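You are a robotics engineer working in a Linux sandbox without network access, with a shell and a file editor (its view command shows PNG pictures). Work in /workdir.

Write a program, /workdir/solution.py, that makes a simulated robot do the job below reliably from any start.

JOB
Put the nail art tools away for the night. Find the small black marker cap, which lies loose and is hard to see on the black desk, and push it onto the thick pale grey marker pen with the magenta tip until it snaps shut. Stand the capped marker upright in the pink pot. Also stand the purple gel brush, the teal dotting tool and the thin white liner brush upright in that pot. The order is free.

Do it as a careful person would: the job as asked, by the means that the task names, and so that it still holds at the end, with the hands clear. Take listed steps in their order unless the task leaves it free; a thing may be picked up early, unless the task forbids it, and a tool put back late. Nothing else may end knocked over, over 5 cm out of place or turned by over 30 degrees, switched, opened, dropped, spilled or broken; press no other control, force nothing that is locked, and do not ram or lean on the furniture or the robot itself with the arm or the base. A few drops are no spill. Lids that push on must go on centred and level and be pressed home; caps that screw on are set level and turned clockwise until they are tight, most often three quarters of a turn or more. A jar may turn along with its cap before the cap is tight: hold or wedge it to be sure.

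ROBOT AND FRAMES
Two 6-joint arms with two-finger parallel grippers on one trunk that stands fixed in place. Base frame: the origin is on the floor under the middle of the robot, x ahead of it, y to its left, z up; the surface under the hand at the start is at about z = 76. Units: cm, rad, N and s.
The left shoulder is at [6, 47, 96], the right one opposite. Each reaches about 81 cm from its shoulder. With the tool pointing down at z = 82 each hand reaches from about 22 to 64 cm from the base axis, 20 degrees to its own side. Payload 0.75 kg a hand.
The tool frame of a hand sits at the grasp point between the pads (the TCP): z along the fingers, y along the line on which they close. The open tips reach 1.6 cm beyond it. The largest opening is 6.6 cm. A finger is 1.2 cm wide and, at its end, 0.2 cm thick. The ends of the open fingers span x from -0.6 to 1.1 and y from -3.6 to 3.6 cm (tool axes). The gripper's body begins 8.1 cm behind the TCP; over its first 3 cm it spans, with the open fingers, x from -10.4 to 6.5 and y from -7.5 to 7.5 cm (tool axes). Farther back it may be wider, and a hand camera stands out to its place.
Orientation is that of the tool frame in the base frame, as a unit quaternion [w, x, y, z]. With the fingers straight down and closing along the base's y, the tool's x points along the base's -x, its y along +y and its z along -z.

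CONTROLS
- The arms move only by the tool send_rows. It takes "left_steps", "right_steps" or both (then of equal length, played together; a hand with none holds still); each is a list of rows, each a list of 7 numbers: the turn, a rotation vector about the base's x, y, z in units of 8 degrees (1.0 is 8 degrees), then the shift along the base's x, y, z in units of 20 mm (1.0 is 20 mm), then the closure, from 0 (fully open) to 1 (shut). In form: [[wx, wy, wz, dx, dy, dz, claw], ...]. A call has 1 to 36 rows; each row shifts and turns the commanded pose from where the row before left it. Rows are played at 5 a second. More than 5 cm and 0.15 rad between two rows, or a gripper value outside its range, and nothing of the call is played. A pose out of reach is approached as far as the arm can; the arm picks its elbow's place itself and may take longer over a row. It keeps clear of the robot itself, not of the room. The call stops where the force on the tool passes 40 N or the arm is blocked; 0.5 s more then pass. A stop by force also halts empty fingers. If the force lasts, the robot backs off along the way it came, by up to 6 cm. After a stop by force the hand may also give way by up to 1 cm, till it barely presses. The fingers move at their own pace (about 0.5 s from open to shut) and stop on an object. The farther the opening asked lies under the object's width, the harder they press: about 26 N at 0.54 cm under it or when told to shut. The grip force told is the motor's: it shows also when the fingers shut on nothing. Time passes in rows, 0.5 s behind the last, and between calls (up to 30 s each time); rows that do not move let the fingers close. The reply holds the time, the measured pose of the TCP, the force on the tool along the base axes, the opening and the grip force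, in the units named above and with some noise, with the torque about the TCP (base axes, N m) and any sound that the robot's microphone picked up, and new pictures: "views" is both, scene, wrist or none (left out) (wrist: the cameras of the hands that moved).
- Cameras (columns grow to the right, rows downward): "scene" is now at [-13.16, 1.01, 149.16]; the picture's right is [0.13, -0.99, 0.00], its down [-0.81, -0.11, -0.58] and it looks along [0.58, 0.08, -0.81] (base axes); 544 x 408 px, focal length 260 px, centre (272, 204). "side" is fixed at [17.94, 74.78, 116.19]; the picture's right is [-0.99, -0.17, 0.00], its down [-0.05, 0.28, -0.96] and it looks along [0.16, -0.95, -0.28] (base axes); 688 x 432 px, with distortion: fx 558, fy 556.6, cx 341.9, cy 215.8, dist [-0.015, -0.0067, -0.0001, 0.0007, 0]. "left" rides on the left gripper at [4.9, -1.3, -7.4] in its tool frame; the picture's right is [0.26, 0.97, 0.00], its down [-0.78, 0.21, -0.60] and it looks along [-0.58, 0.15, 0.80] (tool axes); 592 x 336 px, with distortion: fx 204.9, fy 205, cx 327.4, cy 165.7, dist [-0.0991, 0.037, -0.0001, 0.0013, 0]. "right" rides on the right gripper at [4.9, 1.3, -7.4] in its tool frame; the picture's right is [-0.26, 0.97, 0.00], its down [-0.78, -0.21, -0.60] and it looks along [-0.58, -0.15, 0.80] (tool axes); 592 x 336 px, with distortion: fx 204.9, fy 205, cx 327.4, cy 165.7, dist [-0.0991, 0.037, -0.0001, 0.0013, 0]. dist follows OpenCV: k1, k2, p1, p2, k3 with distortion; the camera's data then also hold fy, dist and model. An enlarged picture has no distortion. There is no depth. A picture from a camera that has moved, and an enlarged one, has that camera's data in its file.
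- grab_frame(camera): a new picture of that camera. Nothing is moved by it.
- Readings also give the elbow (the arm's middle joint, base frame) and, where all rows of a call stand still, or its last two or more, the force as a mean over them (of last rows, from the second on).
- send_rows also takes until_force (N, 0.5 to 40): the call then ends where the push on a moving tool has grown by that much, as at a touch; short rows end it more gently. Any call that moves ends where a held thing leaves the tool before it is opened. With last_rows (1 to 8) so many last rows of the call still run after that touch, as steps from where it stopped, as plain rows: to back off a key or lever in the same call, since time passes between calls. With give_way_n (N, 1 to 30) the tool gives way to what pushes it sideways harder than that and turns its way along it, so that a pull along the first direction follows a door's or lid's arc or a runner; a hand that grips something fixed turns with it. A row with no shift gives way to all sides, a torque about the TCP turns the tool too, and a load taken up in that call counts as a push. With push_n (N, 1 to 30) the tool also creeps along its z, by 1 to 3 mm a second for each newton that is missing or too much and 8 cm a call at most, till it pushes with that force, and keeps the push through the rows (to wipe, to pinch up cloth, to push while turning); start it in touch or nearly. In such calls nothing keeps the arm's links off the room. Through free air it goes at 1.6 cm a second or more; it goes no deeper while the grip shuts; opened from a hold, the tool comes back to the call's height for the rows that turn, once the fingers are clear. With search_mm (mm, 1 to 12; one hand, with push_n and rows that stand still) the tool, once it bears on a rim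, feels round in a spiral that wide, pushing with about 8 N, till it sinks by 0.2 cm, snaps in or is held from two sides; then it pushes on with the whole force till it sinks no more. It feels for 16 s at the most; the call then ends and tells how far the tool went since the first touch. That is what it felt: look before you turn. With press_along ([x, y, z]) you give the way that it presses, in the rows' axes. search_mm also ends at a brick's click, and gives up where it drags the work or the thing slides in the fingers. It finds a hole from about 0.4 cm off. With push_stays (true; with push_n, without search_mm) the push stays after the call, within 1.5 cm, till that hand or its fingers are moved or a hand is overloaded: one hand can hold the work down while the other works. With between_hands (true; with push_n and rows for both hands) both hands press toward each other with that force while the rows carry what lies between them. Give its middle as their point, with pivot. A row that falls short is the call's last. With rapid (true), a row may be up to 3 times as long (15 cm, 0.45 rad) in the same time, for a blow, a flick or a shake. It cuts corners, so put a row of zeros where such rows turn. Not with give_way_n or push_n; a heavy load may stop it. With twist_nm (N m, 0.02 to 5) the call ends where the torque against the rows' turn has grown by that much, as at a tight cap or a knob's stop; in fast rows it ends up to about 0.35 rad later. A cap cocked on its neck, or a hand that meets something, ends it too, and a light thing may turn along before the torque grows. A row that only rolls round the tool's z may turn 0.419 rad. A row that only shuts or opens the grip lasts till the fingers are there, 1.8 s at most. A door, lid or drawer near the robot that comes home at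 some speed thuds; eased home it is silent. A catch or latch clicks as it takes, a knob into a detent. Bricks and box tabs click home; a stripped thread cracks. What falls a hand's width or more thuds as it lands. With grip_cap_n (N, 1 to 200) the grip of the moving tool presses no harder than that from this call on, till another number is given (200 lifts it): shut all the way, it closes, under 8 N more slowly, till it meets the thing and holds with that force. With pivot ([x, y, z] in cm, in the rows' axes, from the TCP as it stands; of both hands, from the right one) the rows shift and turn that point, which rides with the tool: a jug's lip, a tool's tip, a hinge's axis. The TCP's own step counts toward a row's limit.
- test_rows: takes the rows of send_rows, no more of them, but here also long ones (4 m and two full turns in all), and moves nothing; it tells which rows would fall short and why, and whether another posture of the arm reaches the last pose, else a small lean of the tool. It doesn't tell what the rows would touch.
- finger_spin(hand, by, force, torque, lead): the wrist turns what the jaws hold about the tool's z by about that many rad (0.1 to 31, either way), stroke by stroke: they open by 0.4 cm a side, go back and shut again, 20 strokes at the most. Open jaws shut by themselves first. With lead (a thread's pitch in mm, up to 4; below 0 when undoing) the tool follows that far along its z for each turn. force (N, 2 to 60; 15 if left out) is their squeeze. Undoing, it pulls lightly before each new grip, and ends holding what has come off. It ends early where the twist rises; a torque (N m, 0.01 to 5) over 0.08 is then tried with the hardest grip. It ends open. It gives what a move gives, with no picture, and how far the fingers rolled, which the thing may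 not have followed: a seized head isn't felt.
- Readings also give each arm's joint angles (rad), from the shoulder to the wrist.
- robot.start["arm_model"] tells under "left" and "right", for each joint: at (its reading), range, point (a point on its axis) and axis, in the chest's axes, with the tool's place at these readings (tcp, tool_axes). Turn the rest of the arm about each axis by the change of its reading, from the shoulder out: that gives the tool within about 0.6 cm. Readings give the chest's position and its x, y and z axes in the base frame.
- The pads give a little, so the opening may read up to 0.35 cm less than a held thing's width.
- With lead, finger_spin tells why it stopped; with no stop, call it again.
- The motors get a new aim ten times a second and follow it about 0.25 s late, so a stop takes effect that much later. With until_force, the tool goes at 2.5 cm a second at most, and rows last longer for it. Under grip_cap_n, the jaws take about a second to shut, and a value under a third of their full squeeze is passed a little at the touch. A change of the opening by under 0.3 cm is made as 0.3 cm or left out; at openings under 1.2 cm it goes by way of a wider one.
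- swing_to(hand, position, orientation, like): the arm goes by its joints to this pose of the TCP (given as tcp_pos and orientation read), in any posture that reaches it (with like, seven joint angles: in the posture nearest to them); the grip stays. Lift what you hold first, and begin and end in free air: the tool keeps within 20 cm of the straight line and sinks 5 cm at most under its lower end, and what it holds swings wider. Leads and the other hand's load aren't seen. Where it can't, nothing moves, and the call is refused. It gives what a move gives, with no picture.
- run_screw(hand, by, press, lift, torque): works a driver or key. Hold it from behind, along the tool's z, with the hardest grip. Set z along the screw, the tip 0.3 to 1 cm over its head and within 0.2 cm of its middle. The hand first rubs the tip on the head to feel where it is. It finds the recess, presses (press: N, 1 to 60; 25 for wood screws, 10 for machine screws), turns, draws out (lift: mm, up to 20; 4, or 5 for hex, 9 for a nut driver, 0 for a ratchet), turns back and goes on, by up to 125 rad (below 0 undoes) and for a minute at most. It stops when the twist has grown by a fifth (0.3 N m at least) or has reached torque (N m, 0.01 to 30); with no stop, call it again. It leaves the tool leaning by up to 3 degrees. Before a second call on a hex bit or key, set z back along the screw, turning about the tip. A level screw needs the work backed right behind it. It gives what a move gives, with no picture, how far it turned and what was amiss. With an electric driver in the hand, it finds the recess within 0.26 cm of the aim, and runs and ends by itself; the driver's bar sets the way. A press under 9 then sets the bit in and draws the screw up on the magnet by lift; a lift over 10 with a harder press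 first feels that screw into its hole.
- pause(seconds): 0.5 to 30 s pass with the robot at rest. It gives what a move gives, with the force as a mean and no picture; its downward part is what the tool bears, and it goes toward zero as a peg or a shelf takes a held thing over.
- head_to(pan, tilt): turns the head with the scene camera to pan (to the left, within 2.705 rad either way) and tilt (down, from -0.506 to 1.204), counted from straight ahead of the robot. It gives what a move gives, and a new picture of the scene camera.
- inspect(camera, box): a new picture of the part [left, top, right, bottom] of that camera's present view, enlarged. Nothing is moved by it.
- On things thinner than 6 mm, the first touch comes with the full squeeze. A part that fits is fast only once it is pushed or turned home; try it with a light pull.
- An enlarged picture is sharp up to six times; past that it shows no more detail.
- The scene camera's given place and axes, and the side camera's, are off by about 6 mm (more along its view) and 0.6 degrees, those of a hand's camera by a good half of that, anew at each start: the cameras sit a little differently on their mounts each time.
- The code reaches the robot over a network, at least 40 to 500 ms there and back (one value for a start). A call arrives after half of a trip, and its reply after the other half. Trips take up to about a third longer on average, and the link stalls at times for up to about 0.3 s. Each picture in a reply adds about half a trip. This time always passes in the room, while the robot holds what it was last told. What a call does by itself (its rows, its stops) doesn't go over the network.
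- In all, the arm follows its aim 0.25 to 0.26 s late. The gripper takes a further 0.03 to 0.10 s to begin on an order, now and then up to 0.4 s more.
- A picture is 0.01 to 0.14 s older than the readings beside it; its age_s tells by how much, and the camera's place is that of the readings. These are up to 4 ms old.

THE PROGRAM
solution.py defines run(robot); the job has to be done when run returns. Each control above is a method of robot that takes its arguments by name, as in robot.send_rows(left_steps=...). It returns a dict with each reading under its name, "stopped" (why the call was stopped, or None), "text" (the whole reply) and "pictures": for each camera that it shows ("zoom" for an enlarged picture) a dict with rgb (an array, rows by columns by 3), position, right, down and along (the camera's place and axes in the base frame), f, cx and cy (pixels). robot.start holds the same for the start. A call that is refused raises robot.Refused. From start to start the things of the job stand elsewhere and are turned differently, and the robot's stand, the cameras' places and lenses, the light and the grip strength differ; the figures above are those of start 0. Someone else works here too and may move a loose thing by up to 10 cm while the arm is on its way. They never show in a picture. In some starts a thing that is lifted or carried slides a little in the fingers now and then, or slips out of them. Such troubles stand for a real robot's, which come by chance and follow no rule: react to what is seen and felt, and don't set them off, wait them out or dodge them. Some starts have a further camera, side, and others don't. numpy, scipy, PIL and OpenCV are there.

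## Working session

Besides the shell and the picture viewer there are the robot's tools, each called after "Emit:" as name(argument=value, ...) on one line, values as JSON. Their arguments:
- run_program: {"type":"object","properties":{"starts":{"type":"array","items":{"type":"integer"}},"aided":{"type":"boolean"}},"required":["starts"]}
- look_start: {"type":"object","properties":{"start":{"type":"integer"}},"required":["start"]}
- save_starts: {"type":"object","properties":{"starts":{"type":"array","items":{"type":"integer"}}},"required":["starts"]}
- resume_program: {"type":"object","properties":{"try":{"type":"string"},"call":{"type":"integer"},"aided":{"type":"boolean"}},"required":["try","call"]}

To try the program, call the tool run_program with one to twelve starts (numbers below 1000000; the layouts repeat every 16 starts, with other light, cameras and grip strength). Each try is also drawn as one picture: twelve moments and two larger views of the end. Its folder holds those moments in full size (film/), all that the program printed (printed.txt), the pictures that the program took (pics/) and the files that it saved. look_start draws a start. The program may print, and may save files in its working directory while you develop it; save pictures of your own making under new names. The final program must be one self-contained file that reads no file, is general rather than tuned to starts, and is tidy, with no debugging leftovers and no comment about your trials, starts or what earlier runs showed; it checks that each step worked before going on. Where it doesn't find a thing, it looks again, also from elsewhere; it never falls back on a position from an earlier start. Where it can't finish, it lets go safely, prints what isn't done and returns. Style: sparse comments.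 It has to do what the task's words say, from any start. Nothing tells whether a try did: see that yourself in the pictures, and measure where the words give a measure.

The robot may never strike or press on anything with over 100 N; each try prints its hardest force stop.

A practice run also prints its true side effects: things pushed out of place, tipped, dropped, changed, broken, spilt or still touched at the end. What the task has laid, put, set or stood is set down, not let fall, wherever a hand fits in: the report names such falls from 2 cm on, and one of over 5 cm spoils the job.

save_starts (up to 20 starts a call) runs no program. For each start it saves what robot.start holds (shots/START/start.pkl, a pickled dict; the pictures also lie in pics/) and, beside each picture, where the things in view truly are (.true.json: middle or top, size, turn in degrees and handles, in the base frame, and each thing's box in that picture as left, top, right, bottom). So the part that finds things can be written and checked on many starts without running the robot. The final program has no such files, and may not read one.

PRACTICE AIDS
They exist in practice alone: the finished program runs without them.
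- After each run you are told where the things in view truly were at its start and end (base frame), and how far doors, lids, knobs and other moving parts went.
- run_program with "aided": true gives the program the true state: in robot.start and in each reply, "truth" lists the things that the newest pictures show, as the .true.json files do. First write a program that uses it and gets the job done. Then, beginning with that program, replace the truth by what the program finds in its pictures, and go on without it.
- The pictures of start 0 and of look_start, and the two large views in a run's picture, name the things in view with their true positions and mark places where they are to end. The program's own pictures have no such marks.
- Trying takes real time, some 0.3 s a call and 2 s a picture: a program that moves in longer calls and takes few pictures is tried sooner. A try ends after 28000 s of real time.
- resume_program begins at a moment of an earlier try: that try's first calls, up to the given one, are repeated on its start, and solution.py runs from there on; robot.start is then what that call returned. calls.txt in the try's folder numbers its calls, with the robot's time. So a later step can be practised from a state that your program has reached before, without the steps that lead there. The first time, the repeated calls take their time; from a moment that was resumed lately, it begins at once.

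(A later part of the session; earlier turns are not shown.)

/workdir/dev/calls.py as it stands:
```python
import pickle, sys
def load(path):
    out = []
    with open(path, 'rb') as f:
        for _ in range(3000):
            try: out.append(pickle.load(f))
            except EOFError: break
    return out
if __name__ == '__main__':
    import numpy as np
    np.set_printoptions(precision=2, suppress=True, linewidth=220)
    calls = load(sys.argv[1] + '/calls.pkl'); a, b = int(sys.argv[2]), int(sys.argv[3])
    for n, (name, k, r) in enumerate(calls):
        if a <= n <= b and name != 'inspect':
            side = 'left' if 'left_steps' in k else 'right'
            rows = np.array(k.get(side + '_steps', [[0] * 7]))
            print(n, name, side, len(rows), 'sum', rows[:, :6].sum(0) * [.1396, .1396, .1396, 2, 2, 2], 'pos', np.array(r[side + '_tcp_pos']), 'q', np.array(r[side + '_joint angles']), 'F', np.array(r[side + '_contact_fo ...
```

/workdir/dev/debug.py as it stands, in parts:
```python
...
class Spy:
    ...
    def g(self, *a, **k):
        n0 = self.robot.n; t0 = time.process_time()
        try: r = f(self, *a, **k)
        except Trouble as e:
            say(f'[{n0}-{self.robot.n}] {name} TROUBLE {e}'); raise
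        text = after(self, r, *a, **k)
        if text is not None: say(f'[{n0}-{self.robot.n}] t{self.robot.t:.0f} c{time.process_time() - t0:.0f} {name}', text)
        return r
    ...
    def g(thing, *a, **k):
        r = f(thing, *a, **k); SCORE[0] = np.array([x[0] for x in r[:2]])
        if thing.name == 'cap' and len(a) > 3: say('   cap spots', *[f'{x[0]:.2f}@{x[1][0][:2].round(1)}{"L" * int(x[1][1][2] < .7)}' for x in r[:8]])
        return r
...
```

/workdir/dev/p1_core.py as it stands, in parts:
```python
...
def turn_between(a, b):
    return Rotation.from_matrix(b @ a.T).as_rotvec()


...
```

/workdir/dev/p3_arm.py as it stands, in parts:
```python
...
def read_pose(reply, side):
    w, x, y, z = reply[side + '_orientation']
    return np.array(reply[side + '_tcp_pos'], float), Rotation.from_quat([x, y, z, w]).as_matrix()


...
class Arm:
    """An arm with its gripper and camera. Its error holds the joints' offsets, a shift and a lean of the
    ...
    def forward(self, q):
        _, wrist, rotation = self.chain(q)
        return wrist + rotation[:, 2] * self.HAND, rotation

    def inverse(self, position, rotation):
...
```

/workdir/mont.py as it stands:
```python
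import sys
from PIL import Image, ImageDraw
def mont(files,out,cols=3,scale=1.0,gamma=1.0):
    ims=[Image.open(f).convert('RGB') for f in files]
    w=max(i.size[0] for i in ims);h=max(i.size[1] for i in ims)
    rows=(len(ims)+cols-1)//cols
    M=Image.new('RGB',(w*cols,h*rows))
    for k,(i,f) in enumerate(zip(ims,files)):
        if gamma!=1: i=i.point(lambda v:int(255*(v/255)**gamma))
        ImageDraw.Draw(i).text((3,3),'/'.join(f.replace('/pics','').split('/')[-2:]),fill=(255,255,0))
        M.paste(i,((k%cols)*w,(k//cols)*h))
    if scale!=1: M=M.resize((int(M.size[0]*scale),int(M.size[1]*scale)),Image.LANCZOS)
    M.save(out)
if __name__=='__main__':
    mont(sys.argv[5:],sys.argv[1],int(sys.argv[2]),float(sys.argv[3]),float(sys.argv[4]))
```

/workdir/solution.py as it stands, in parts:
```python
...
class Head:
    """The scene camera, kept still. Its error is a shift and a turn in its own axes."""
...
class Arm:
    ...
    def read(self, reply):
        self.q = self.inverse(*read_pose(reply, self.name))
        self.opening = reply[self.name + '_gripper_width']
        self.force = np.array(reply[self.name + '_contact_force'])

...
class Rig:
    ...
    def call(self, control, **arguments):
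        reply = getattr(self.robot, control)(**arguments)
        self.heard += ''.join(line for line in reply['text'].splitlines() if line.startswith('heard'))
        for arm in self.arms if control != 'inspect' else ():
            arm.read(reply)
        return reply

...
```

```bash
cd /workdir && grep -n "" runs/009_start11/dev.txt | sed -n 12,75p | cut -c1-210; ls runs/009_start11/pics | head -80 | tr '\n' ' '; ls runs
```

```text
12:liner brush [45.59  7.15 76.4 ] ax [-1. -0.  0.] d [-0.11  0.15  0.  ] tilt 90
13:[36-36] t110 c0 locate True [0.96 0.53] pot [ 49.7  -14.44  79.75] ax [0. 0. 1.] d [-0.6   0.36 -0.05] tilt 0
14:   cap spots 0.59@[ 44.9 -17.6] 0.44@[62.9  2. ]L 0.42@[62.7 -0. ]L 0.41@[52.6  6.3] 0.39@[ 56.8 -27.1] 0.38@[52.6  8.5]L 0.38@[56.7  0. ]L 0.38@[35.6  4.2]L
15:[44-44] t127 c0 locate True [0.74 0.49] cap [ 45.05 -17.72  77.1 ] ax [0. 0. 1.] d [0.05 0.28 0.  ] tilt 0
16:[36-44] t127 c5 find_cap cap [ 45.05 -17.72  77.1 ] ax [0. 0. 1.] d [0.05 0.28 0.  ] tilt 0
17:[44-44] t127 c0 slots left 22 cost 5.7 point [ 0.74 -0.52 -0.42] axis [0.09 0.16 0.98]
18:[44-44] t127 c3 plan_capping 3 cost 8.0 left foot [38. -4. 76.] point [-0. -1.  0.] pick [0.7 0.4]
19:[47-48] t142 c0 settle tol 0.5 l dp [ 0.06 -0.06 -0.06] dr 0.002 F [-10  22   0]
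20:[49-49] t142 c0 locate True [0.94 0.66] marker [39.13 -4.87 76.58] ax [-1.   -0.01  0.  ] d [ 0.03  0.13 -0.02] tilt 90
21:[51-53] t149 c0 settle tol 0.25 l dp [-0.04 -0.08 -0.09] dr 0.007 F [-3  5 -7]
22:[55-55] t153 c0 settle tol 0.15 l dp [0.02 0.03 0.03] dr 0.004 F [ 3 -8  9]
23:[55-56] t154 c0 grip left 0 -> 1.06
24:[45-57] t157 c0 take left marker [39.04 -4.8  79.91] ax [-1.   -0.01  0.01] d [-0.06  0.3  -0.09] tilt 90 grasp [8.2  0.44 0.15] hold [-7.01 -0.    4.87] [ 0.9   0.   -0.43]
25:[58-59] t164 c0 settle tol 0.5 l dp [-0.12 -0.04  0.04] dr 0.002 F [-1 -1  6]
26:    fit marker share 0.88 x [-0.11 -0.21 -0.03 -0.   -0.  ] [ 2. -3.] [-1.  0.]
27:    fit marker share 0.88 x [-0.05 -0.15 -0.04 -0.   -0.  ] [ 2. -5.] [0. 1.]
28:[59-62] t164 c0 check_hold 0.17 marker [37.92 -4.18 84.89] ax [ 0. -0.  1.] d [ 0.12  0.22 -0.01] tilt 0 hold [-7.   -0.03  5.01] [ 0.9  -0.   -0.43]
29:[63-63] t167 c0 settle tol 0.3 l dp [ 0.01  0.   -0.06] dr 0.004 F [-3  0  6]
30:[64-64] t168 c0 settle tol 0.2 l dp [ 0.08  0.02 -0.02] dr 0.007 F [-1  2  6]
31:    fit marker share 0.87 x [-0.18 -0.01  0.01  0.   -0.  ] [ 2. -1.] [ 1. -1.]
32:    fit marker share 0.87 x [-0.18  0.04 -0.    0.   -0.  ] [ 1. -1.] [ 1. -1.]
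33:[64-67] t168 c0 check_hold 0.19 marker [38.09 -3.95 81.65] ax [-0.  0.  1.] d [ 0.09  0.25 -0.25] tilt 0 hold [-7.16 -0.01  5.09] [ 0.9  -0.   -0.43]
34:[69-70] t176 c0 settle tol 0.5 r dp [ 0.08 -0.11 -0.1 ] dr 0.005 F [ -1   0 -10]
35:[71-71] t176 c0 locate True [0.96 0.34] cap [ 45.05 -17.73  77.1 ] ax [0. 0. 1.] d [0.05 0.27 0.  ] tilt 0
36:[73-73] t181 c0 settle tol 0.25 r dp [0.   0.06 0.  ] dr 0.007 F [3 1 7]
37:[75-75] t184 c0 settle tol 0.15 r dp [-0.09  0.05 -0.06] dr 0.006 F [ 2 -2  6]
38:[75-76] t185 c0 grip right 0 -> 1.09
39:[67-77] t187 c0 take right cap [ 45.   -17.75  80.94] ax [-0.01  0.01  1.  ] d [-0.    0.15 -0.06] tilt 0 grasp [0.7 0.4] hold [ 0.51 -0.    1.77] [-0.39 -0.   -0.92]
40:[78-79] t191 c0 settle tol 0.5 r dp [-0.02  0.   -0.2 ] dr 0.012 F [ 3  2 -8]
41:[80-82] t196 c0 settle tol 0.2 r dp [-0.08  0.11  0.09] dr 0.004 F [8 7 2]
42:[82-83] t196 c0 sight_seat [-0.06  0.02  0.13] cap [37.98 -3.87 89.6 ] ax [0.   0.01 1.  ] d [0.08 0.03 0.  ] tilt 1
43:[84-89] t204 c0 settle tol 0.1 r dp [-0.   -0.03 -0.02] dr 0.002 F [-5 -6  3]
44:   push 91 [38.11 -3.98 89.11] [-1.   0.   9.1] 0.99 holder [38.01 -2.5  84.36]
45:   push 92 [38.08 -3.96 89.09] [ 8.7  8.4 16.4] 0.99 holder [38.01 -2.49 84.35]
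46:   push 93 [38.07 -3.94 89.08] [ 8.3  9.3 16.6] 0.99 holder [38.02 -2.49 84.35]
47:   push 94 [38.06 -3.95 89.08] [ 8.7 10.2 19.3] 0.99 holder [38.03 -2.48 84.35]
48:   push 95 [38.08 -3.94 89.06] [ 8.   7.8 21.2] 0.99 holder [38.04 -2.48 84.35]
49:   push 96 [38.08 -3.96 89.05] [ 7.9  9.8 23.1] 0.99 holder [38.04 -2.47 84.35]
50:   push 97 [38.07 -3.97 89.05] [ 9.6  9.9 24.6] 0.99 holder [38.04 -2.47 84.35]
51:   push 98 [38.04 -3.96 88.96] [ 9.9 11.3 25.1] 0.99 holder [38.04 -2.48 84.35]
52:   push 99 [37.96 -4.03 88.71] [ 9.2 11.3 23.8] 0.99 holder [38.   -2.51 84.35]
53:   push 100 [37.96 -4.14 88.52] [ 7.1  9.  24.9] 0.99 holder [38.   -2.52 84.35]
54:   push 101 [38.   -4.12 88.46] [ 6.3  8.7 25.6] 0.99 holder [38.   -2.52 84.35]
55:   push 102 [38.02 -4.1  88.43] [ 3.1  5.6 27.8] 0.99 holder [38.02 -2.51 84.34]
56:   push 103 [38.03 -4.11 88.31] [ 3.3  6.2 27.2] 0.99 holder [38.02 -2.51 84.34]
57:   push 104 [38.01 -4.12 88.14] [ 2.4  5.9 27.6] 0.99 holder [38.01 -2.52 84.35]
58:   push 105 [38.02 -4.13 87.93] [ 1.5  2.2 29.3] 0.99 holder [38.02 -2.52 84.34]
59:   push 106 [38.05 -4.11 87.92] [-0.3  1.1 32.4] 0.99 holder [38.04 -2.5  84.34]
60:   push 107 [38.17 -4.06 87.91] [ 3.2  3.9 34.4] 0.99 holder [38.13 -2.43 84.35]
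61:  STOP 108 stopped in row 4 (right hand): the force on the tool passed its limit at 40 N (the readings are from after the stop); the commanded pose is now the measured one
62:   push 108 [38.26 -3.99 87.93] [-0.9 -2.6  1.6] 0.99 holder [38.17 -2.39 84.36]
63:[89-109] t236 c0 press False r dp [0.28 0.21 0.17] dr 0.101 F [ 0 -1  1] w 0.99
64:[111-113] t242 c0 settle tol 0.15 r dp [ 0.01 -0.01 -0.11] dr 0.005 F [12 11 -5]
65:[113-114] t243 c0 grip right 0 -> 0.99
66:   push 116 [37.97 -4.2  88.44] [ 9.6  7.4 -4.1] 0.99 holder [37.97 -2.53 84.35]
67:   push 117 [38.08 -4.08 88.53] [12.6 11.  -1.4] 0.99 holder [38.   -2.5  84.35]
68:   push 118 [38.12 -4.04 88.53] [13.4 12.  -0.8] 0.99 holder [38.06 -2.47 84.35]
69:   push 119 [38.15 -4.12 88.42] [12.8 11.2  1. ] 0.99 holder [38.07 -2.46 84.35]
70:   push 120 [38.14 -4.14 88.3 ] [12.6  9.8  1.3] 0.99 holder [38.07 -2.45 84.35]
71:   push 121 [38.12 -4.16 88.29] [13.3  9.4  5. ] 0.99 holder [38.08 -2.44 84.35]
72:   push 122 [38.12 -4.14 88.28] [12.   9.6  6.2] 0.99 holder [38.09 -2.43 84.35]
73:   push 123 [38.17 -4.1  88.27] [12.5  8.7  7.4] 0.99 holder [38.12 -2.41 84.37]
74:   push 124 [38.17 -4.1  88.27] [12.2  7.9  9.3] 0.99 holder [38.13 -2.4  84.37]
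75:   push 125 [38.15 -4.1  88.27] [13.6  9.4 10.8] 0.99 holder [38.14 -2.39 84.37]
000_left.json 000_left.png 000_right.json 000_right.png 000_scene.json 000_scene.png 000_side.json 000_side.png 004_scene.json 004_scene.png 005_zoom.json 005_zoom.png 008_zoom.json 008_zoom.png 010_zoom.json 010_zoom.png 013_zoom.json 013_zoom.png 017_zoom.json 017_zoom.png 020_zoom.json 020_zoom.png 023_zoom.json 023_zoom.png 026_zoom.json 026_zoom.png 031_zoom.json 031_zoom.png 034_zoom.json 034_zoom.png 037_zoom.json 037_zoom.png 040_zoom.json 040_zoom.png 043_zoom.json 043_zoom.png 046_zoom.json 046_zoom.png 048_zoom.json 048_zoom.png 051_zoom.json 051_zoom.png 052_zoom.json 052_zoom.png 053_zoom.json 053_zoom.png 054_zoom.json 054_zoom.png 055_zoom.json 055_zoom.png 058_zoom.json 058_zoom.png 060_zoom.json 060_zoom.png 067_zoom.json 067_zoom.png 073_zoom.json 073_zoom.png 080_zoom.json 080_zoom.png 081_zoom.json 081_zoom.png 082_zoom.json 082_zoom.png 085_zoom.json 085_zoom.png 086_zoom.json 086_zoom.png 087_zoom.json 087_zoom.png 092_zoom.json 092_zoom.png 096_zoom.json 096_zoom.png 106_zoom.json 106_zoom.png 171_zoom.json 171_zoom.png 172_zoom.json 172_zoom.png 002_start0
003_start0
003_start5
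003_start6
004_start2
004_start6
005_start1
005_start10
005_start11
005_start12
005_start13
005_start14
005_start15
005_start3
005_start4
005_start7
005_start8
005_start9
006_start11
006_start12
006_start3
006_start8
006_start9
007_start0
007_start3
008_start0
008_start11
009_start0
009_start11
```

```bash
cd /workdir && python3 mont.py v/m.png 2 1.0 0.55 runs/009_start11/pics/{106,171,172,096}_zoom.png && ls runs/009_start11/ | head -80 | tr '\n' ' '; cat runs/009_start11/calls.txt | sed -n 80,112p | cut -c1-120
```

```text
calls.pkl calls.txt dev.txt film film.png fit_004_001_pot_scene.jpg fit_004_002_mar_scene.jpg fit_004_003_gel_scene.jpg fit_004_004_dot_scene.jpg fit_004_005_lin_scene.jpg fit_036_006_pot_scene.jpg fit_044_007_cap_right.jpg fit_044_008_cap_right.jpg fit_049_009_mar_left.jpg fit_054_010_mar_left.jpg fit_062_011_mar_left.jpg fit_062_012_mar_right.jpg fit_062_013_mar_scene.jpg fit_067_014_mar_left.jpg fit_067_015_mar_right.jpg fit_067_016_mar_scene.jpg fit_071_017_cap_right.jpg fit_074_018_cap_right.jpg fit_083_019_mar_right.jpg fit_154_020_mar_left.jpg fit_154_021_mar_right.jpg fit_154_022_mar_scene.jpg fit_162_023_pot_scene.jpg fit_166_024_mar_left.jpg fit_169_025_mar_left.jpg fit_176_026_mar_left.jpg fit_176_027_mar_right.jpg fit_176_028_mar_scene.jpg fit_182_029_mar_left.jpg fit_182_030_mar_right.jpg fit_182_031_mar_scene.jpg fit_191_032_mar_left.jpg fit_191_033_mar_right.jpg fit_191_034_mar_scene.jpg fit_200_035_pot_scene.jpg fit_239_036_cap_right.jpg fit_239_037_cap_right.jpg fit_243_038_pot_scene.jpg fit_248_039_pot_scene.jpg fit_252_040_pot_scene.jpg fit_256_041_pot_scene.jpg fit_260_042_pot_scene.jpg fit_264_043_pot_scene.jpg fit_288_044_pot_scene.jpg fit_288_045_dot_scene.jpg fit_293_046_lin_right.jpg fit_296_047_lin_right.jpg fit_311_048_lin_right.jpg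 fit_311_049_lin_left.jpg fit_311_050_lin_scene.jpg fit_311_051_pot_left.jpg fit_311_052_pot_scene.jpg fit_316_053_pot_left.jpg fit_316_054_pot_scene.jpg fit_322_055_lin_left.jpg fit_322_056_lin_right.jpg fit_322_057_lin_scene.jpg fit_324_058_pot_scene.jpg fit_330_059_pot_scene.jpg fit_359_060_cap_right.jpg fit_359_061_cap_right.jpg fit_364_062_mar_left.jpg fit_367_063_mar_left.jpg fit_376_064_mar_left.jpg fit_376_065_mar_right.jpg fit_376_066_mar_scene.jpg fit_381_067_mar_left.jpg fit_381_068_mar_right.jpg fit_381_069_mar_scene.jpg fit_389_070_mar_left.jpg fit_389_071_mar_right.jpg fit_389_072_mar_scene.jpg fit_398_073_pot_scene.jpg fit_402_074_mar_left.jpg fit_406_075_mar_left.jpg 80 193.5 s send_rows
81 194.7 s send_rows
82 195.9 s send_rows
83 196.3 s inspect
84 197.9 s send_rows
85 199.1 s send_rows
86 200.3 s send_rows
87 201.6 s send_rows
88 203.0 s send_rows
89 204.2 s send_rows
90 206.3 s send_rows
91 207.9 s send_rows
92 209.5 s send_rows
93 211.3 s send_rows
94 213.0 s send_rows
95 214.6 s send_rows
96 216.2 s send_rows
97 217.8 s send_rows
98 219.5 s send_rows
99 221.2 s send_rows
100 222.6 s send_rows
101 224.0 s send_rows
102 225.5 s send_rows
103 226.9 s send_rows
104 228.4 s send_rows
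105 229.8 s send_rows
106 231.2 s send_rows
107 232.7 s send_rows
108 234.5 s send_rows
109 235.7 s send_rows
110 237.5 s send_rows
111 238.8 s send_rows
112 240.0 s send_rows
```

View /workdir/v/m.png

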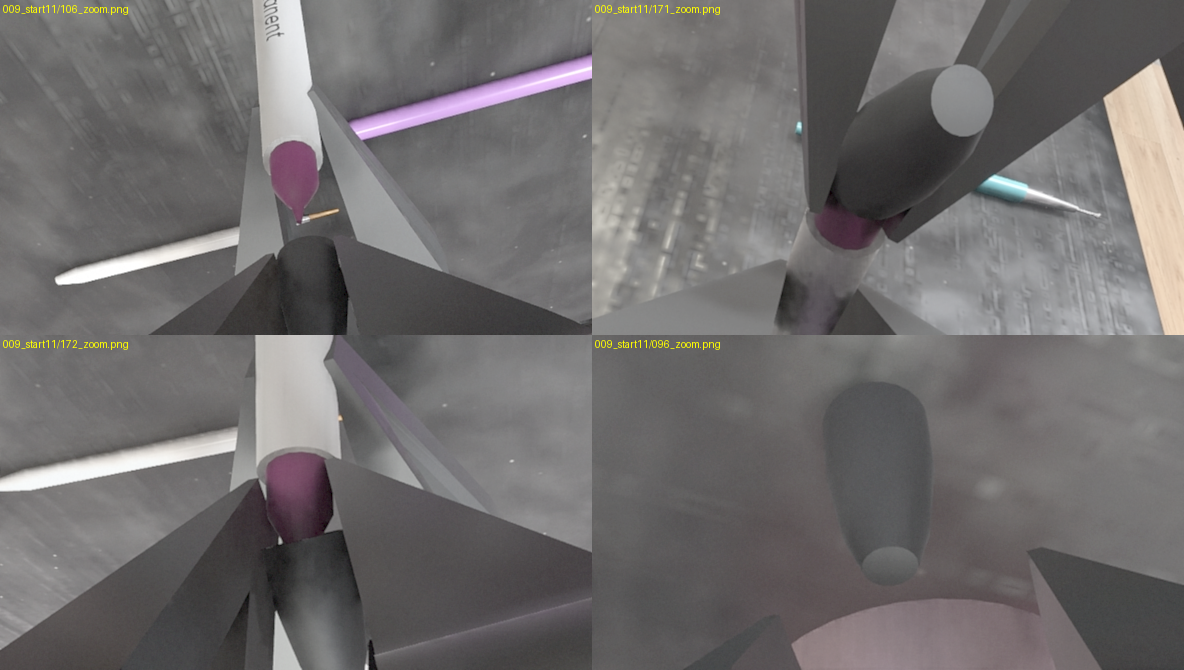

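```bash
cd /workdir && ls runs/008_start0 runs/007_start0 runs/007_start3 runs/008_start11| head -30 | tr '\n' ' '; for r in 008_start0 007_start0 007_start3 008_start11; do echo; echo == $r; grep -n -i -E "push|press|snap|seat|take right cap|take left cap|check_hold" runs/$r/dev.txt | head -40 | cut -c1-200; done
```

```text
runs/007_start0: calls.txt dev.txt film film.png fit_001_4_pot_scene.jpg fit_002_4_mar_scene.jpg fit_003_4_gel_scene.jpg fit_004_4_dot_scene.jpg fit_005_4_lin_scene.jpg fit_006_34_pot_scene.jpg fit_007_34_pot_left.jpg fit_008_43_mar_left.jpg fit_009_47_mar_left.jpg fit_010_55_mar_left.jpg fit_011_55_mar_scene.jpg fit_012_59_mar_left.jpg fit_013_59_mar_scene.jpg fit_014_64_cap_right.jpg fit_015_70_cap_right.jpg fit_016_94_mar_right.jpg fit_017_94_cap_right.jpg fit_018_95_mar_left.jpg fit_019_95_cap_left.jpg fit_020_96_mar_scene.jpg fit_021_96_cap_scene.jpg fit_022_106_mar_right.jpg fit_023_106_cap_right.jpg fit_024_107_mar_left.jpg fit_025_107_cap_left.jpg 
== 008_start0
35:[61-63] t147 cpu0.2 check_hold marker [29.93  3.83 84.6 ] ax [-0.01 -0.01  1.  ] d [-0.07  0.13 -0.2 ] tilt 1 hold (array([-6.86, -0.04,  5.22]), array([ 0.9 ,  0.01, -0.43]))
39:[73-75] t162 cpu0.2 check_hold marker [30.15  3.99 82.01] ax [0. 0. 1.] d [-0.15  0.09 -0.09] tilt 1 hold (array([-6.79,  0.05,  5.26]), array([ 0.9 , -0.  , -0.43]))
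56:  SOUND 120 heard: snap

== 007_start0
35:[53-55] t139 cpu0.2 check_hold marker [29.91  3.81 84.99] ax [-0. -0.  1.] d [-0.09  0.11  0.09] tilt 0 hold (array([-6.88, -0.02,  4.74]), array([ 0.91,  0.01, -0.42]))
39:[57-59] t143 cpu0.2 check_hold marker [30.1   3.95 81.85] ax [-0.01  0.02  1.  ] d [-0.    0.15 -0.05] tilt 1 hold (array([-6.98, -0.16,  4.85]), array([ 0.9 ,  0.02, -0.43]))

== 007_start3
35:[58-60] t162 cpu0.2 check_hold marker [29.93 -4.2  84.83] ax [ 0.01 -0.01  1.  ] d [ 0.33  0.3  -0.07] tilt 1 hold (array([-7.09,  0.16,  4.94]), array([ 0.91, -0.01, -0.42]))
39:[70-72] t178 cpu0.2 check_hold marker [30.21 -4.43 82.63] ax [-0.03  0.05  1.  ] d [ 0.41  0.17 -0.07] tilt 2 hold (array([-7.02, -0.03,  5.2 ]), array([ 0.9 ,  0.  , -0.45]))

== 008_start11
```

```bash
cd /workdir && sed -n 44,64p runs/008_start0/dev.txt | cut -c1-220; echo; sed -n 42,62p runs/007_start0/dev.txt | cut -c1-220; ls runs/008_start0 | tr '\n' ' ' | cut -c1-1500; cat shots/0/pics/*scene.true.json | python3 -c "
import json,sys
d=json.load(sys.stdin)
for t in d['things']:
    if 'marker' in t['name']: print(t)"
```

```text
    fit cap share 0.89 dx [-0.01  0.04]
[84-92] t187 cpu0.0 settle True tol 0.08 right dp [-0.08 -0.25 -0.22] dr 0.011 q [ 0.88  0.76  1.41 -0.4   0.78  1.17] F [-1.5 -1.  -4.3] w 2.6
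[92-93] t189 cpu0.0 slide right dp [0.23 0.37 0.56] dr 0.015 q [ 0.89  0.76  1.4  -0.42  0.76  1.19] F [ -8.5 -11.2   5.3] w 2.6
[93-94] t191 cpu0.0 grip right 0 -> 1.0
[94-95] t193 cpu0.0 slide right dp [-0.35 -0.19 -1.12] dr 0.030 q [ 0.89  0.69  1.38 -0.38  0.87  1.13] F [  0.6  -1.2 -10.2] w 1.0
[75-95] t193 cpu0.2 take cap [44.39 -7.45 80.99] ax [0.02 0.01 1.  ] d [-0.31  0.15 -0.01] tilt 1 hold (array([ 1.11, -0.  ,  2.24]), array([-0.4 ,  0.  , -0.92]))
[96-97] t198 cpu0.0 settle True tol 0.5 right dp [0.   0.03 0.08] dr 0.003 q [ 1.06  0.5   1.32  0.2   0.93 -0.41] F [12.6 20.2  0.6] w 1.0
[98-106] t210 cpu0.0 settle True tol 0.08 right dp [0.02 0.08 0.01] dr 0.005 q [ 1.06  0.53  1.37  0.22  0.85 -0.43] F [1.9 3.4 5.6] w 1.0
marker [30.32  3.9  81.79] ax [0. 0. 1.] d [-0.08  0.1  -0.11] tilt 1 | cap [30.34  4.02 89.43] ax [ 0. -0.  1.] d [-0.16 -0.08  0.03] tilt 0
[110-115] t219 cpu0.0 settle True tol 0.08 right dp [-0.06 -0.02  0.02] dr 0.008 q [ 1.06  0.55  1.4   0.22  0.81 -0.43] F [ 2.8  9.8 21.7] w 1.0
marker [30.19  3.87 81.77] ax [0. 0. 1.] d [-0.11  0.07 -0.13] tilt 1 | cap [30.25  3.92 87.84] ax [ 0.01 -0.    1.  ] d [-0.15 -0.18 -0.26] tilt 22
0 right dp [-0.12 -0.19  0.34] dr 0.012 q [ 1.06  0.55  1.4   0.22  0.81 -0.42] F [ 2.7  4.9 23.7] w 1.02 holder [30.54  5.64 84.26] [-1.4  1.1  1.6] lead [  5.94  56.18  22.72 -33.86  -1.76  19.6 ] [0.04, 0.15, 0.04]
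  SOUND 120 heard: snap
1 right dp [-0.12 -0.24 -0.33] dr 0.018 q [ 1.06  0.56  1.4   0.22  0.81 -0.42] F [ 5.5  9.3 24.5] w 1.0 holder [30.55  5.65 84.26] [-0.9  0.4  2.5] lead [  5.8   49.89  22.59 -31.65  -2.34  17.61] [-0.27, 0.09, 0.13]
2 right dp [-0.1  -0.23 -0.33] dr 0.016 q [ 1.06  0.56  1.4   0.22  0.8  -0.43] F [ 2.5  4.7 26.1] w 1.0 holder [30.57  5.67 84.25] [-1.3  0.7  2.9] lead [  5.85  54.61  24.48 -30.01  -7.34  17.46] [-0.31, 0.07, 0.08]
3 right dp [-0.03 -0.19 -0.32] dr 0.012 q [ 1.06  0.56  1.4   0.22  0.8  -0.43] F [ 3.2  6.2 29.3] w 1.0 holder [30.62  5.7  84.27] [-1.3  1.   2.3] lead [  7.14  59.48  26.23 -31.24  -9.68  20.14] [-0.31, 0.0, 0.12]
4 right dp [ 0.04 -0.17 -0.33] dr 0.007 q [ 1.06  0.56  1.41  0.22  0.79 -0.44] F [ 5.1  9.  31.5] w 1.0 holder [30.67  5.74 84.27] [-0.5  1.3  3.2] lead [  8.46  64.71  26.26 -32.79 -10.69  23.3 ] [-0.34, 0.04, 0.15]
5 right dp [ 0.08 -0.12 -0.36] dr 0.004 q [ 1.06  0.56  1.41  0.22  0.78 -0.44] F [ 4.   4.  32.7] w 1.0 holder [30.72  5.78 84.24] [0.1 2.3 2.7] lead [  8.78  70.32  24.54 -32.94  -8.44  23.82] [-0.42, 0.09, 0.14]
6 right dp [ 0.11 -0.04 -0.48] dr 0.009 q [ 1.06  0.56  1.41  0.23  0.77 -0.44] F [ 1.5  1.9 34. ] w 1.0 holder [30.77  5.81 84.24] [0.1 4.7 2.1] lead [  8.61  77.22  24.01 -32.77  -7.98  23.11] [-0.39, 0.07, 0.12]
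7 right dp [ 0.22  0.02 -0.53] dr 0.017 q [ 1.06  0.56  1.42  0.23  0.76 -0.45] F [ 0.4 -0.7 38.4] w 1.0 holder [30.87  5.87 84.24] [-0.6  4.4  2.8] lead [ 10.33  85.85  22.91 -34.83  -6.82  24.3 ] [-0.45, 0.14, 0.12]
  STOP 127 stopped in row 4 (right hand): the force on the tool passed its limit at 40 N (the readings are from after the stop); the commanded pose is now the measured one

[64-64] t152 cpu0.2 locate True cap [44.61 -7.75 76.61] ax [-0.99  0.15  0.  ] d [-0.39  0.25 -0.49] tilt 0
[66-69] t160 cpu0.0 settle True tol 0.15 right dp [ 0.06  0.05 -0.03] dr 0.006 q [ 0.89  0.71  1.42 -0.39  0.81  1.16] F [-12.3 -13.6   4.5] w 2.6
    fit cap share 0.57 dx [-0.03  0.03 -0.02]
[71-79] t172 cpu0.0 settle True tol 0.08 right dp [-0.09 -0.15  0.03] dr 0.013 q [ 0.88  0.77  1.39 -0.4   0.78  1.15] F [-12.7 -13.9   3.7] w 2.6
[79-80] t174 cpu0.0 slide right dp [ 0.12  0.22 -0.04] dr 0.011 q [ 0.88  0.78  1.39 -0.42  0.76  1.19] F [-4.3 -4.7  4.7] w 2.6
[80-81] t176 cpu0.0 grip right 0 -> 1.0
[81-82] t178 cpu0.0 slide right dp [-0.38 -0.33 -1.02] dr 0.026 q [ 0.88  0.7   1.38 -0.37  0.87  1.12] F [-0.8 -2.9 -9.2] w 1.0
[59-82] t178 cpu0.4 take cap [44.16 -7.94 80.6 ] ax [-1.    0.    0.02] d [-0.44  0.16 -0.5 ] tilt 1 hold (array([ 0.04, -0.  ,  1.35]), array([ 0.92,  0.  , -0.4 ]))
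[83-84] t185 cpu0.0 settle True tol 0.5 right dp [0.32 0.06 0.31] dr 0.009 q [0.97 0.4  1.97 2.35 0.5  0.56] F [0.3 3.5 5. ] w 1.0
[85-93] t196 cpu0.0 settle True tol 0.08 right dp [-0.01  0.1   0.23] dr 0.010 q [0.97 0.46 1.98 2.45 0.56 0.45] F [-4.3 -9.2  4.4] w 1.0
marker [30.26  3.77 81.84] ax [-0.01  0.03  1.  ] d [-0.04  0.07 -0.06] tilt 1 | cap [30.18  4.08 89.68] ax [-0.01  0.02  1.  ] d [-0.12  0.58  0.28] tilt 90
[97-105] t210 cpu0.0 settle True tol 0.08 right dp [-0.09 -0.07 -0.23] dr 0.004 q [0.97 0.51 1.99 2.49 0.59 0.4 ] F [-3.1 -2.9 20.9] w 0.68
marker [30.19  3.7  81.82] ax [-0.01  0.03  1.  ] d [-0.11  0.   -0.08] tilt 0 | cap [30.11  3.87 87.6 ] ax [-0.01  0.03  1.  ] d [-0.09  0.67 -0.6 ] tilt 118
0 right dp [-0.07 -0.05  0.46] dr 0.004 q [0.97 0.51 1.99 2.49 0.59 0.4 ] F [-2.2 -2.8 26.9] w 0.68 holder [30.41  5.16 84.27] [-1.5  0.4  3.7] lead [-11.42  81.72   8.71 -20.4   19.46 -14.38] [-0.07, 0.11, 0.07]
1 right dp [-0.02 -0.02  0.45] dr 0.001 q [0.97 0.51 1.99 2.49 0.59 0.39] F [-5.8 -5.2 30.4] w 0.68 holder [30.44  5.19 84.27] [-0.5 -0.1  4.3] lead [-11.23  88.05   8.   -19.9   21.13 -14.28] [-0.34, 0.1, -0.06]
2 right dp [-0.    0.04  0.42] dr 0.008 q [0.97 0.51 1.99 2.51 0.6  0.38] F [ -7.  -11.5  34.1] w 0.68 holder [30.48  5.22 84.26] [-0.4  1.2  5.3] lead [-13.48  93.46   6.21 -31.74  21.68  -7.24] [-0.33, 0.14, 0.01]
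3 right dp [0.04 0.06 0.41] dr 0.011 q [0.97 0.52 1.99 2.51 0.61 0.38] F [ -9.3 -13.2  35.8] w 0.68 holder [30.54  5.25 84.25] [-1.5  1.8  4.1] lead [-11.03  98.63   6.23 -22.22  19.04 -14.94] [-0.33, 0.17, 0.0]
  STOP 113 stopped in row 3 (right hand): the force on the tool passed its limit at 40 N (the readings are from after the stop); the commanded pose is now the measured one
4 right dp [0.08 0.09 0.47] dr 0.017 q [0.97 0.52 1.99 2.52 0.61 0.38] F [-2.7 -5.  -1.2] w 0.68 holder [30.56  5.27 84.27] [ 1.4 -0.2  1.6] lead [0. 0. 0. 0. 0. 0.] [0.34, 0.05, 0.04]
time: 219.3
left_tcp_pos: [31.42, 5.1, 84.86]
calls.txt dev.txt film film.png fit_001_4_pot_scene.jpg fit_002_4_mar_scene.jpg fit_003_4_gel_scene.jpg fit_004_4_dot_scene.jpg fit_005_4_lin_scene.jpg fit_006_34_pot_scene.jpg fit_007_34_pot_left.jpg fit_008_43_mar_left.jpg fit_009_47_mar_left.jpg fit_010_63_mar_left.jpg fit_011_63_mar_scene.jpg fit_012_75_mar_left.jpg fit_013_75_mar_scene.jpg fit_014_79_cap_right.jpg fit_015_83_cap_right.jpg fit_016_107_mar_right.jpg fit_017_107_cap_right.jpg fit_018_108_mar_left.jpg fit_019_108_cap_left.jpg fit_020_109_mar_scene.jpg fit_021_109_cap_scene.jpg fit_022_116_mar_right.jpg fit_023_116_cap_right.jpg fit_024_117_mar_left.jpg fit_025_117_cap_left.jpg fit_026_118_mar_scene.jpg fit_027_118_cap_scene.jpg fit_028_128_mar_right.jpg fit_029_128_cap_right.jpg fit_030_129_mar_left.jpg fit_031_129_cap_left.jpg fit_032_130_mar_scene.jpg fit_033_130_cap_scene.jpg fit_034_133_mar_right.jpg fit_035_133_cap_right.jpg fit_036_134_mar_left.jpg fit_037_134_cap_left.jpg fit_038_135_mar_scene.jpg fit_039_135_cap_scene.jpg pics printed.txt servo.pkl solution.py 
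{'name': 'marker pen', 'centre': [39.1, 5.0, 76.6], 'size': [1.2, 1.2, 11.8], 'yaw': -90.0, 'tilt': 90, 'foot_top_z': [75.8, 77.4], 'box': [275, 186, 282, 214]}
{'name': 'marker cap', 'centre': [45.0, -8.0, 77.1], 'size': [1.1, 1.2, 2.2], 'yaw': -90.0, 'tilt': 0, 'foot_top_z': [76.0, 78.2]}
```

```bash
cd /workdir && python3 - <<'EOF'
import sys; sys.path.insert(0,'dev')
from calls import load
c=load('runs/009_start11/calls.pkl')
for n in (83,89,90,95,100,108,109,110,141,142,143,152):
    print(n,c[n][0],[(t['name'],t['centre'],t.get('tilt'),t.get('foot_top_z')) for t in c[n][2].get('truth',[]) if 'marker' in t['name']], c[n][2].get('right_grasp_force'), c[n][2].get('right_torque'))
print(c[95][2]['text'])
print([ (n,c[n][2]['time']) for n in (233,235,236,238,240)], [len(c[n][1]['right_steps']) for n in (235,236,238,240)])
c=load('runs/009_start0/calls.pkl')
print([(n,c[n][2]['time'],len(c[n][1].get('left_steps',[]))) for n in range(9,21)])
EOF
tail -25 runs/009_start11/printed.txt | cut -c1-250
```

```text
83 inspect [('marker pen', [37.9, -4.3, 81.9], 0, [76.0, 87.8]), ('marker cap', [37.9, -3.9, 89.6], 1, [88.4, 90.7])] None None
89 send_rows [('marker pen', [37.9, -4.3, 81.9], 0, [76.0, 87.8]), ('marker cap', [37.9, -4.0, 89.1], 1, [88.0, 90.2])] 33.3 [-0.09, 0.23, 0.06]
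90 send_rows [('marker pen', [38.0, -4.3, 81.9], 0, [76.0, 87.8]), ('marker cap', [38.0, -3.9, 88.4], 2, [87.3, 89.6])] 33.3 [-0.31, 0.23, 0.13]
95 send_rows [('marker pen', [38.0, -4.3, 81.9], 0, [76.0, 87.8]), ('marker cap', [38.0, -3.8, 88.4], 6, [87.2, 89.6])] 32.9 [-0.28, 0.11, 0.16]
100 send_rows [('marker pen', [37.9, -4.3, 81.9], 0, [76.0, 87.8]), ('marker cap', [37.9, -3.7, 88.1], 30, [86.7, 89.4])] 32.5 [-0.25, 0.0, 0.17]
108 send_rows [('marker pen', [38.1, -4.2, 81.9], 1, [76.0, 87.8]), ('marker cap', [38.1, -3.5, 88.1], 33, [86.7, 89.4])] 33.0 [0.03, 0.05, 0.0]
109 send_rows [('marker pen', [38.1, -4.2, 81.9], 1, [76.0, 87.8]), ('marker cap', [38.1, -3.5, 88.1], 33, [86.8, 89.4])] 32.9 [0.08, -0.02, -0.09]
110 send_rows [('marker pen', [38.1, -4.2, 81.9], 1, [76.0, 87.8]), ('marker cap', [38.1, -3.5, 88.1], 33, [86.7, 89.4])] 0.1 [0.09, -0.02, -0.06]
141 inspect [('marker pen', [38.2, -4.1, 81.9], 2, [76.0, 87.8]), ('marker cap', [38.1, -3.3, 88.1], 33, [86.8, 89.4])] None None
142 inspect [('marker pen', [38.2, -4.1, 81.9], 2, [76.0, 87.8]), ('marker cap', [38.1, -3.3, 88.1], 33, [86.8, 89.4])] None None
143 send_rows [('marker pen', [38.1, -4.2, 81.9], 2, [76.0, 87.8]), ('marker cap', [37.9, -3.2, 89.9], 33, [88.6, 91.2])] 33.2 [0.26, -0.2, -0.17]
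152 inspect [('marker pen', [38.3, -4.3, 85.9], 2, [79.9, 91.8]), ('marker cap', [34.3, -6.6, 76.5], 90, [75.7, 77.3])] None None
time: 214.6
left_tcp_pos: [38.06, -2.81, 84.61]
left_orientation: [-0.381, -0.582, 0.606, -0.387]
left_contact_force: [-0.1, 0.2, 4.8]
left_mean force: [0.24, 1.12, 3.5]
left_torque: [0.0, -0.03, -0.01]
left_gripper_width: 1.06
left_grasp_force: 32.3
left_joint angles: [0.775, 0.728, 0.0, 1.649, 1.824, 0.75, 0.798]
left_elbow: [23.41, 29.88, 114.4]
right_tcp_pos: [38.19, -4.49, 89.32]
right_orientation: [0.147, -0.671, 0.709, 0.162]
right_contact_force: [8.0, 7.8, 21.2]
right_mean force: [8.16, 8.06, 21.35]
right_torque: [-0.28, 0.11, 0.16]
right_gripper_width: 0.99
right_grasp_force: 32.9
right_joint angles: [0.81, 0.496, 0.0, 1.492, 0.403, 0.873, -0.925]
right_elbow: [19.39, -32.91, 119.59]
right joints allow a turn about the tool's z of: [3.84, -2.094]
chest position: [-0.03, 0.01, 96.0]
chest axes: [[1.0, 0.0, 0.0003], [0.0, 1.0, 0.0], [-0.0003, 0.0, 1.0]]
head pan, tilt: [0.0, 0.93]
[(233, 499.8), (235, 504.1), (236, 507.7), (238, 513.4), (240, 516.5)] [36, 14, 24, 5]
Setback: the cap did not snap on.
Setback: the cap is not where it was.
Setback: the right hand is held up.
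Setback: the right hand is held up.
Setback: the right hand is held up.
Setback: the right hand is held up.
Setback: the right hand is held up.
Setback: the right hand is held up.
Setback: the right hand is held up.
Setback: the right hand was stopped.
Setback: the cap is not where it was.
Setback: the right hand was stopped.
Setback: the right hand cannot go straight there.
Not done: cap the marker, stand the marker in the pot.Traceback (most recent call last):
  File "<stdin>", line 9, in <module>
KeyError: 'time'
```

```bash
cd /workdir && cat build.sh && cat > dev/state.py <<'EOF'


# ================= development only: state of the job between calls
import copy
def job_state(job):
    def plain(o, skip=()): return {k: copy.deepcopy(v) for k, v in vars(o).items() if k not in skip}
    return dict(arms=[dict(plain(a, ('lens', 'lag', 'load')), lag=plain(a.lag), load=a.load and a.load.name) for a in job.arms],
                head=job.head and dict(plain(job.head, ('lens',)), lens={k: v for k, v in job.head.lens.items() if k != 'rgb'}, shape=job.head.lens['rgb'].shape),
                things={k: plain(t) for k, t in job.things.items()}, calibrated=job.calibrated)
def restore(job, state):
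    for k, t in job.things.items(): vars(t).update(state['things'][k])
    for a, s in zip(job.arms, state['arms']):
        s = dict(s); vars(a.lag).update(s.pop('lag')); load = s.pop('load'); vars(a).update(s); a.load = load and job.things[load]
    h = dict(state['head']); h['lens'] = dict(h['lens'], rgb=np.zeros(h.pop('shape'), np.uint8))
    job.head = Head.__new__(Head); vars(job.head).update(h); job.calibrated = state['calibrated']
EOF
cat > dev/replay.py <<'EOF'
"""Replay a recorded run offline with its own program and save the job's state before each call."""
import sys, os, pickle, cv2, gc
sys.path.insert(0, '/workdir/dev'); from calls import load
d, last = os.path.abspath(sys.argv[1]), int(sys.argv[2]); calls = load(d + '/calls.pkl')
def fat(r): return dict(r, pictures={k: dict(p, rgb=cv2.imdecode(p['rgb'], 1)) for k, p in r.get('pictures', {}).items()})
os.makedirs('/tmp/replay', exist_ok=True); os.chdir('/tmp/replay')
G = {}; exec(open(d + '/solution.py').read() + open('/workdir/dev/state.py').read(), G)
states, JOB = {}, []
init = G['Scout'].__init__
def keep(s, r): init(s, r); JOB.append(s)
G['Scout'].__init__ = keep
class Replay:
    class Refused(Exception): pass
    start, n = fat(calls[0][2]), 0
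    def __getattr__(s, name):
        def f(**k):
            states[s.n] = G['job_state'](JOB[0]); s.n += 1
            if s.n > last: pickle.dump(states, open(d + '/states.pkl', 'wb')); print('saved', len(states)); os._exit(0)
            assert calls[s.n][0] == name, (s.n, name, calls[s.n][0])
            return fat(calls[s.n][2])
        return f
G['run'](Replay())
EOF
ls runs/009_start11/solution.py && timeout 500 python3 -u dev/replay.py runs/009_start11 200; grep -n "sight_seat" /tmp/replay/dev.txt; python3 - <<'EOF'
import sys; sys.path.insert(0,'/workdir/dev')
from calls import load
c=load('/workdir/runs/009_start0/calls.pkl')
print([(n,c[n][2].get('time'),len(c[n][1].get('left_steps',[]))) for n in range(9,21)])
EOF
```

```text
#!/bin/bash
cd /workdir; cat dev/p[0-9]_*.py > solution.py
for x in "$@"; do cat dev/$x.py >> solution.py; done
python3 -m py_compile solution.py && wc -l solution.py
runs/009_start11/solution.py
Setback: the cap did not snap on.
Setback: the cap is not where it was.
saved 201
42:[82-83] t196 c0 sight_seat [-0.06  0.02  0.13] cap [37.98 -3.87 89.6 ] ax [0.   0.01 1.  ] d [0.08 0.03 0.  ] tilt 1
[(9, 23.2, 10), (10, None, 0), (11, 28.7, 36), (12, 32.4, 14), (13, None, 0), (14, 35.8, 10), (15, None, 0), (16, 40.3, 15), (17, None, 0), (18, 45.2, 23), (19, None, 0), (20, 51.8, 26)]
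```

```bash
cd /workdir && cat > dev/g.py <<'EOF'
import sys, pickle, numpy as np
sys.path.insert(0,'/workdir/dev'); from calls import load
np.set_printoptions(precision=2, suppress=True, linewidth=220)
exec(''.join(open(f'/workdir/dev/{p}.py').read() for p in('p1_core','p2_vision','p3_arm','p4_cal','p5_rig','p6_find','p7_job','state')))
def fat(r): return dict(r, pictures={k: dict(p, rgb=cv2.imdecode(p['rgb'], 1)) for k, p in r.get('pictures', {}).items()})
EOF
python3 - <<'EOF'
exec(open('/workdir/dev/g.py').read())
c=load('runs/009_start11/calls.pkl'); S=pickle.load(open('runs/009_start11/states.pkl','rb'))
a=Arm('right',fat(c[0][2]))
def jac(q):
    p,R=a.forward(q); return np.array([np.r_[(a.forward(q+d)[0]-p)/100, turn_between(R,a.forward(q+d)[1])]/1e-5 for d in np.eye(6)*1e-5]).T
L=[];T=[]
for n in list(range(78,83))+list(range(84,108))+list(range(111,140)):
    r=c[n][2]; q=a.inverse(*read_pose(r,'right')); aim=S[n]['arms'][1]['aim']
    tau=-jac(q).T@np.r_[r['right_contact_force'],r['right_torque']]
    L.append(aim-q);T.append(tau)
    if n%3==0: print(n,(aim-q)*1e3,tau)
L=np.array(L);T=np.array(T)
for k in range(6):
    A=np.c_[T[:,k],np.ones(len(T))];x=np.linalg.lstsq(A,L[:,k],rcond=None)[0]
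    print(k,'compliance mrad/Nm',x[0]*1e3,'offset',x[1]*1e3,'rms',np.std(A@x-L[:,k])*1e3, 'range',np.ptp(T[:,k]))
EOF
```

```text
78 [ 11.48   4.71 -10.76 -15.52  -5.23  11.64] [-0.83 -1.49 -5.51  0.58 -3.32  0.01]
81 [  4.15   5.57   5.8  -19.51 -16.13  17.64] [-0.21  2.98  2.26 -0.5   0.23 -0.02]
84 [  5.79   6.44  -4.03 -23.49  -5.69  19.48] [-1.01  0.71 -1.41  0.02 -1.09  0.05]
87 [  6.59 -14.04   5.21 -18.31  -9.52  10.41] [ 1.1   1.47  3.65 -0.17  2.14  0.04]
90 [  6.97  15.19   1.81 -18.08  -4.91  11.35] [ 1.13  5.61  4.68 -0.32  1.11  0.02]
93 [  6.    19.28  21.29 -23.84 -18.32  10.72] [ 0.42  9.32  8.97 -1.15  2.75  0.04]
96 [  4.88  32.36  25.04 -31.81 -13.35  14.23] [ 0.06 12.75 11.22 -1.6   3.04  0.06]
99 [  1.42  43.14  23.43 -35.69  -6.63  17.93] [ 0.14 13.42 12.27 -1.66  3.58  0.11]
102 [  1.74  54.86  24.3  -37.04 -11.51  18.17] [-0.67 14.93 11.03 -1.73  2.15  0.14]
105 [  0.17  63.73  22.82 -34.58  -9.64  14.93] [-0.2  15.51 10.45 -1.59  1.7   0.09]
111 [ 0.75 15.45 -6.12  4.49  2.35  1.55] [-0.52 -1.24 -5.68  0.57 -3.33  0.02]
114 [ 4.56 -3.67  0.43  0.02  2.53  6.72] [ 0.27  0.47  0.86 -0.08  0.51  0.01]
117 [  6.35 -21.31   5.3    2.41  -6.12   1.43] [1.68 0.11 4.25 0.   2.82 0.02]
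120 [  7.81 -13.96  14.66   6.97 -10.24  -1.55] [2.01 1.51 4.92 0.03 2.79 0.07]
123 [10.08  1.12 16.05  5.07 -6.39 -3.14] [ 2.33  4.69  6.72 -0.19  2.94  0.06]
126 [12.07 15.18 20.43  3.88 -6.69 -3.52] [ 3.    7.25  7.75 -0.19  2.87  0.07]
129 [14.49 30.57 21.8  -1.34 -4.09 -0.19] [ 2.93  9.76  9.38 -0.54  3.1   0.04]
132 [16.47 41.84 26.58 -0.48 -5.78 -0.18] [ 2.8  11.32  9.61 -0.58  2.84  0.1 ]
135 [18.7  54.27 26.06 -7.75  8.17  4.68] [ 3.16 15.68 14.49 -1.15  4.62  0.14]
138 [19.71 66.39 34.69 -7.11  6.08  0.34] [ 3.87 18.37 15.69 -1.22  4.62  0.09]
0 compliance mrad/Nm 3.2107453542045077 offset 4.248489662036619 rms 2.759992947090176 range 5.703261084938875
1 compliance mrad/Nm 4.243952894569192 offset -12.112904434463978 rms 8.972314654007985 range 23.99365550462114
2 compliance mrad/Nm 2.1744763866040806 offset -0.15872653770439063 rms 2.9156952309259623 range 22.38635783237492
3 compliance mrad/Nm 13.291081554880835 offset -5.177339800659297 rms 11.184728598460994 range 2.520651087195004
4 compliance mrad/Nm 0.548772524035612 offset -7.800677806455838 rms 5.967519415595136 range 8.18142744599281
5 compliance mrad/Nm -2.6983376304586684 offset 7.469138216978347 rms 7.654759269588509 range 0.23250900697962634
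```

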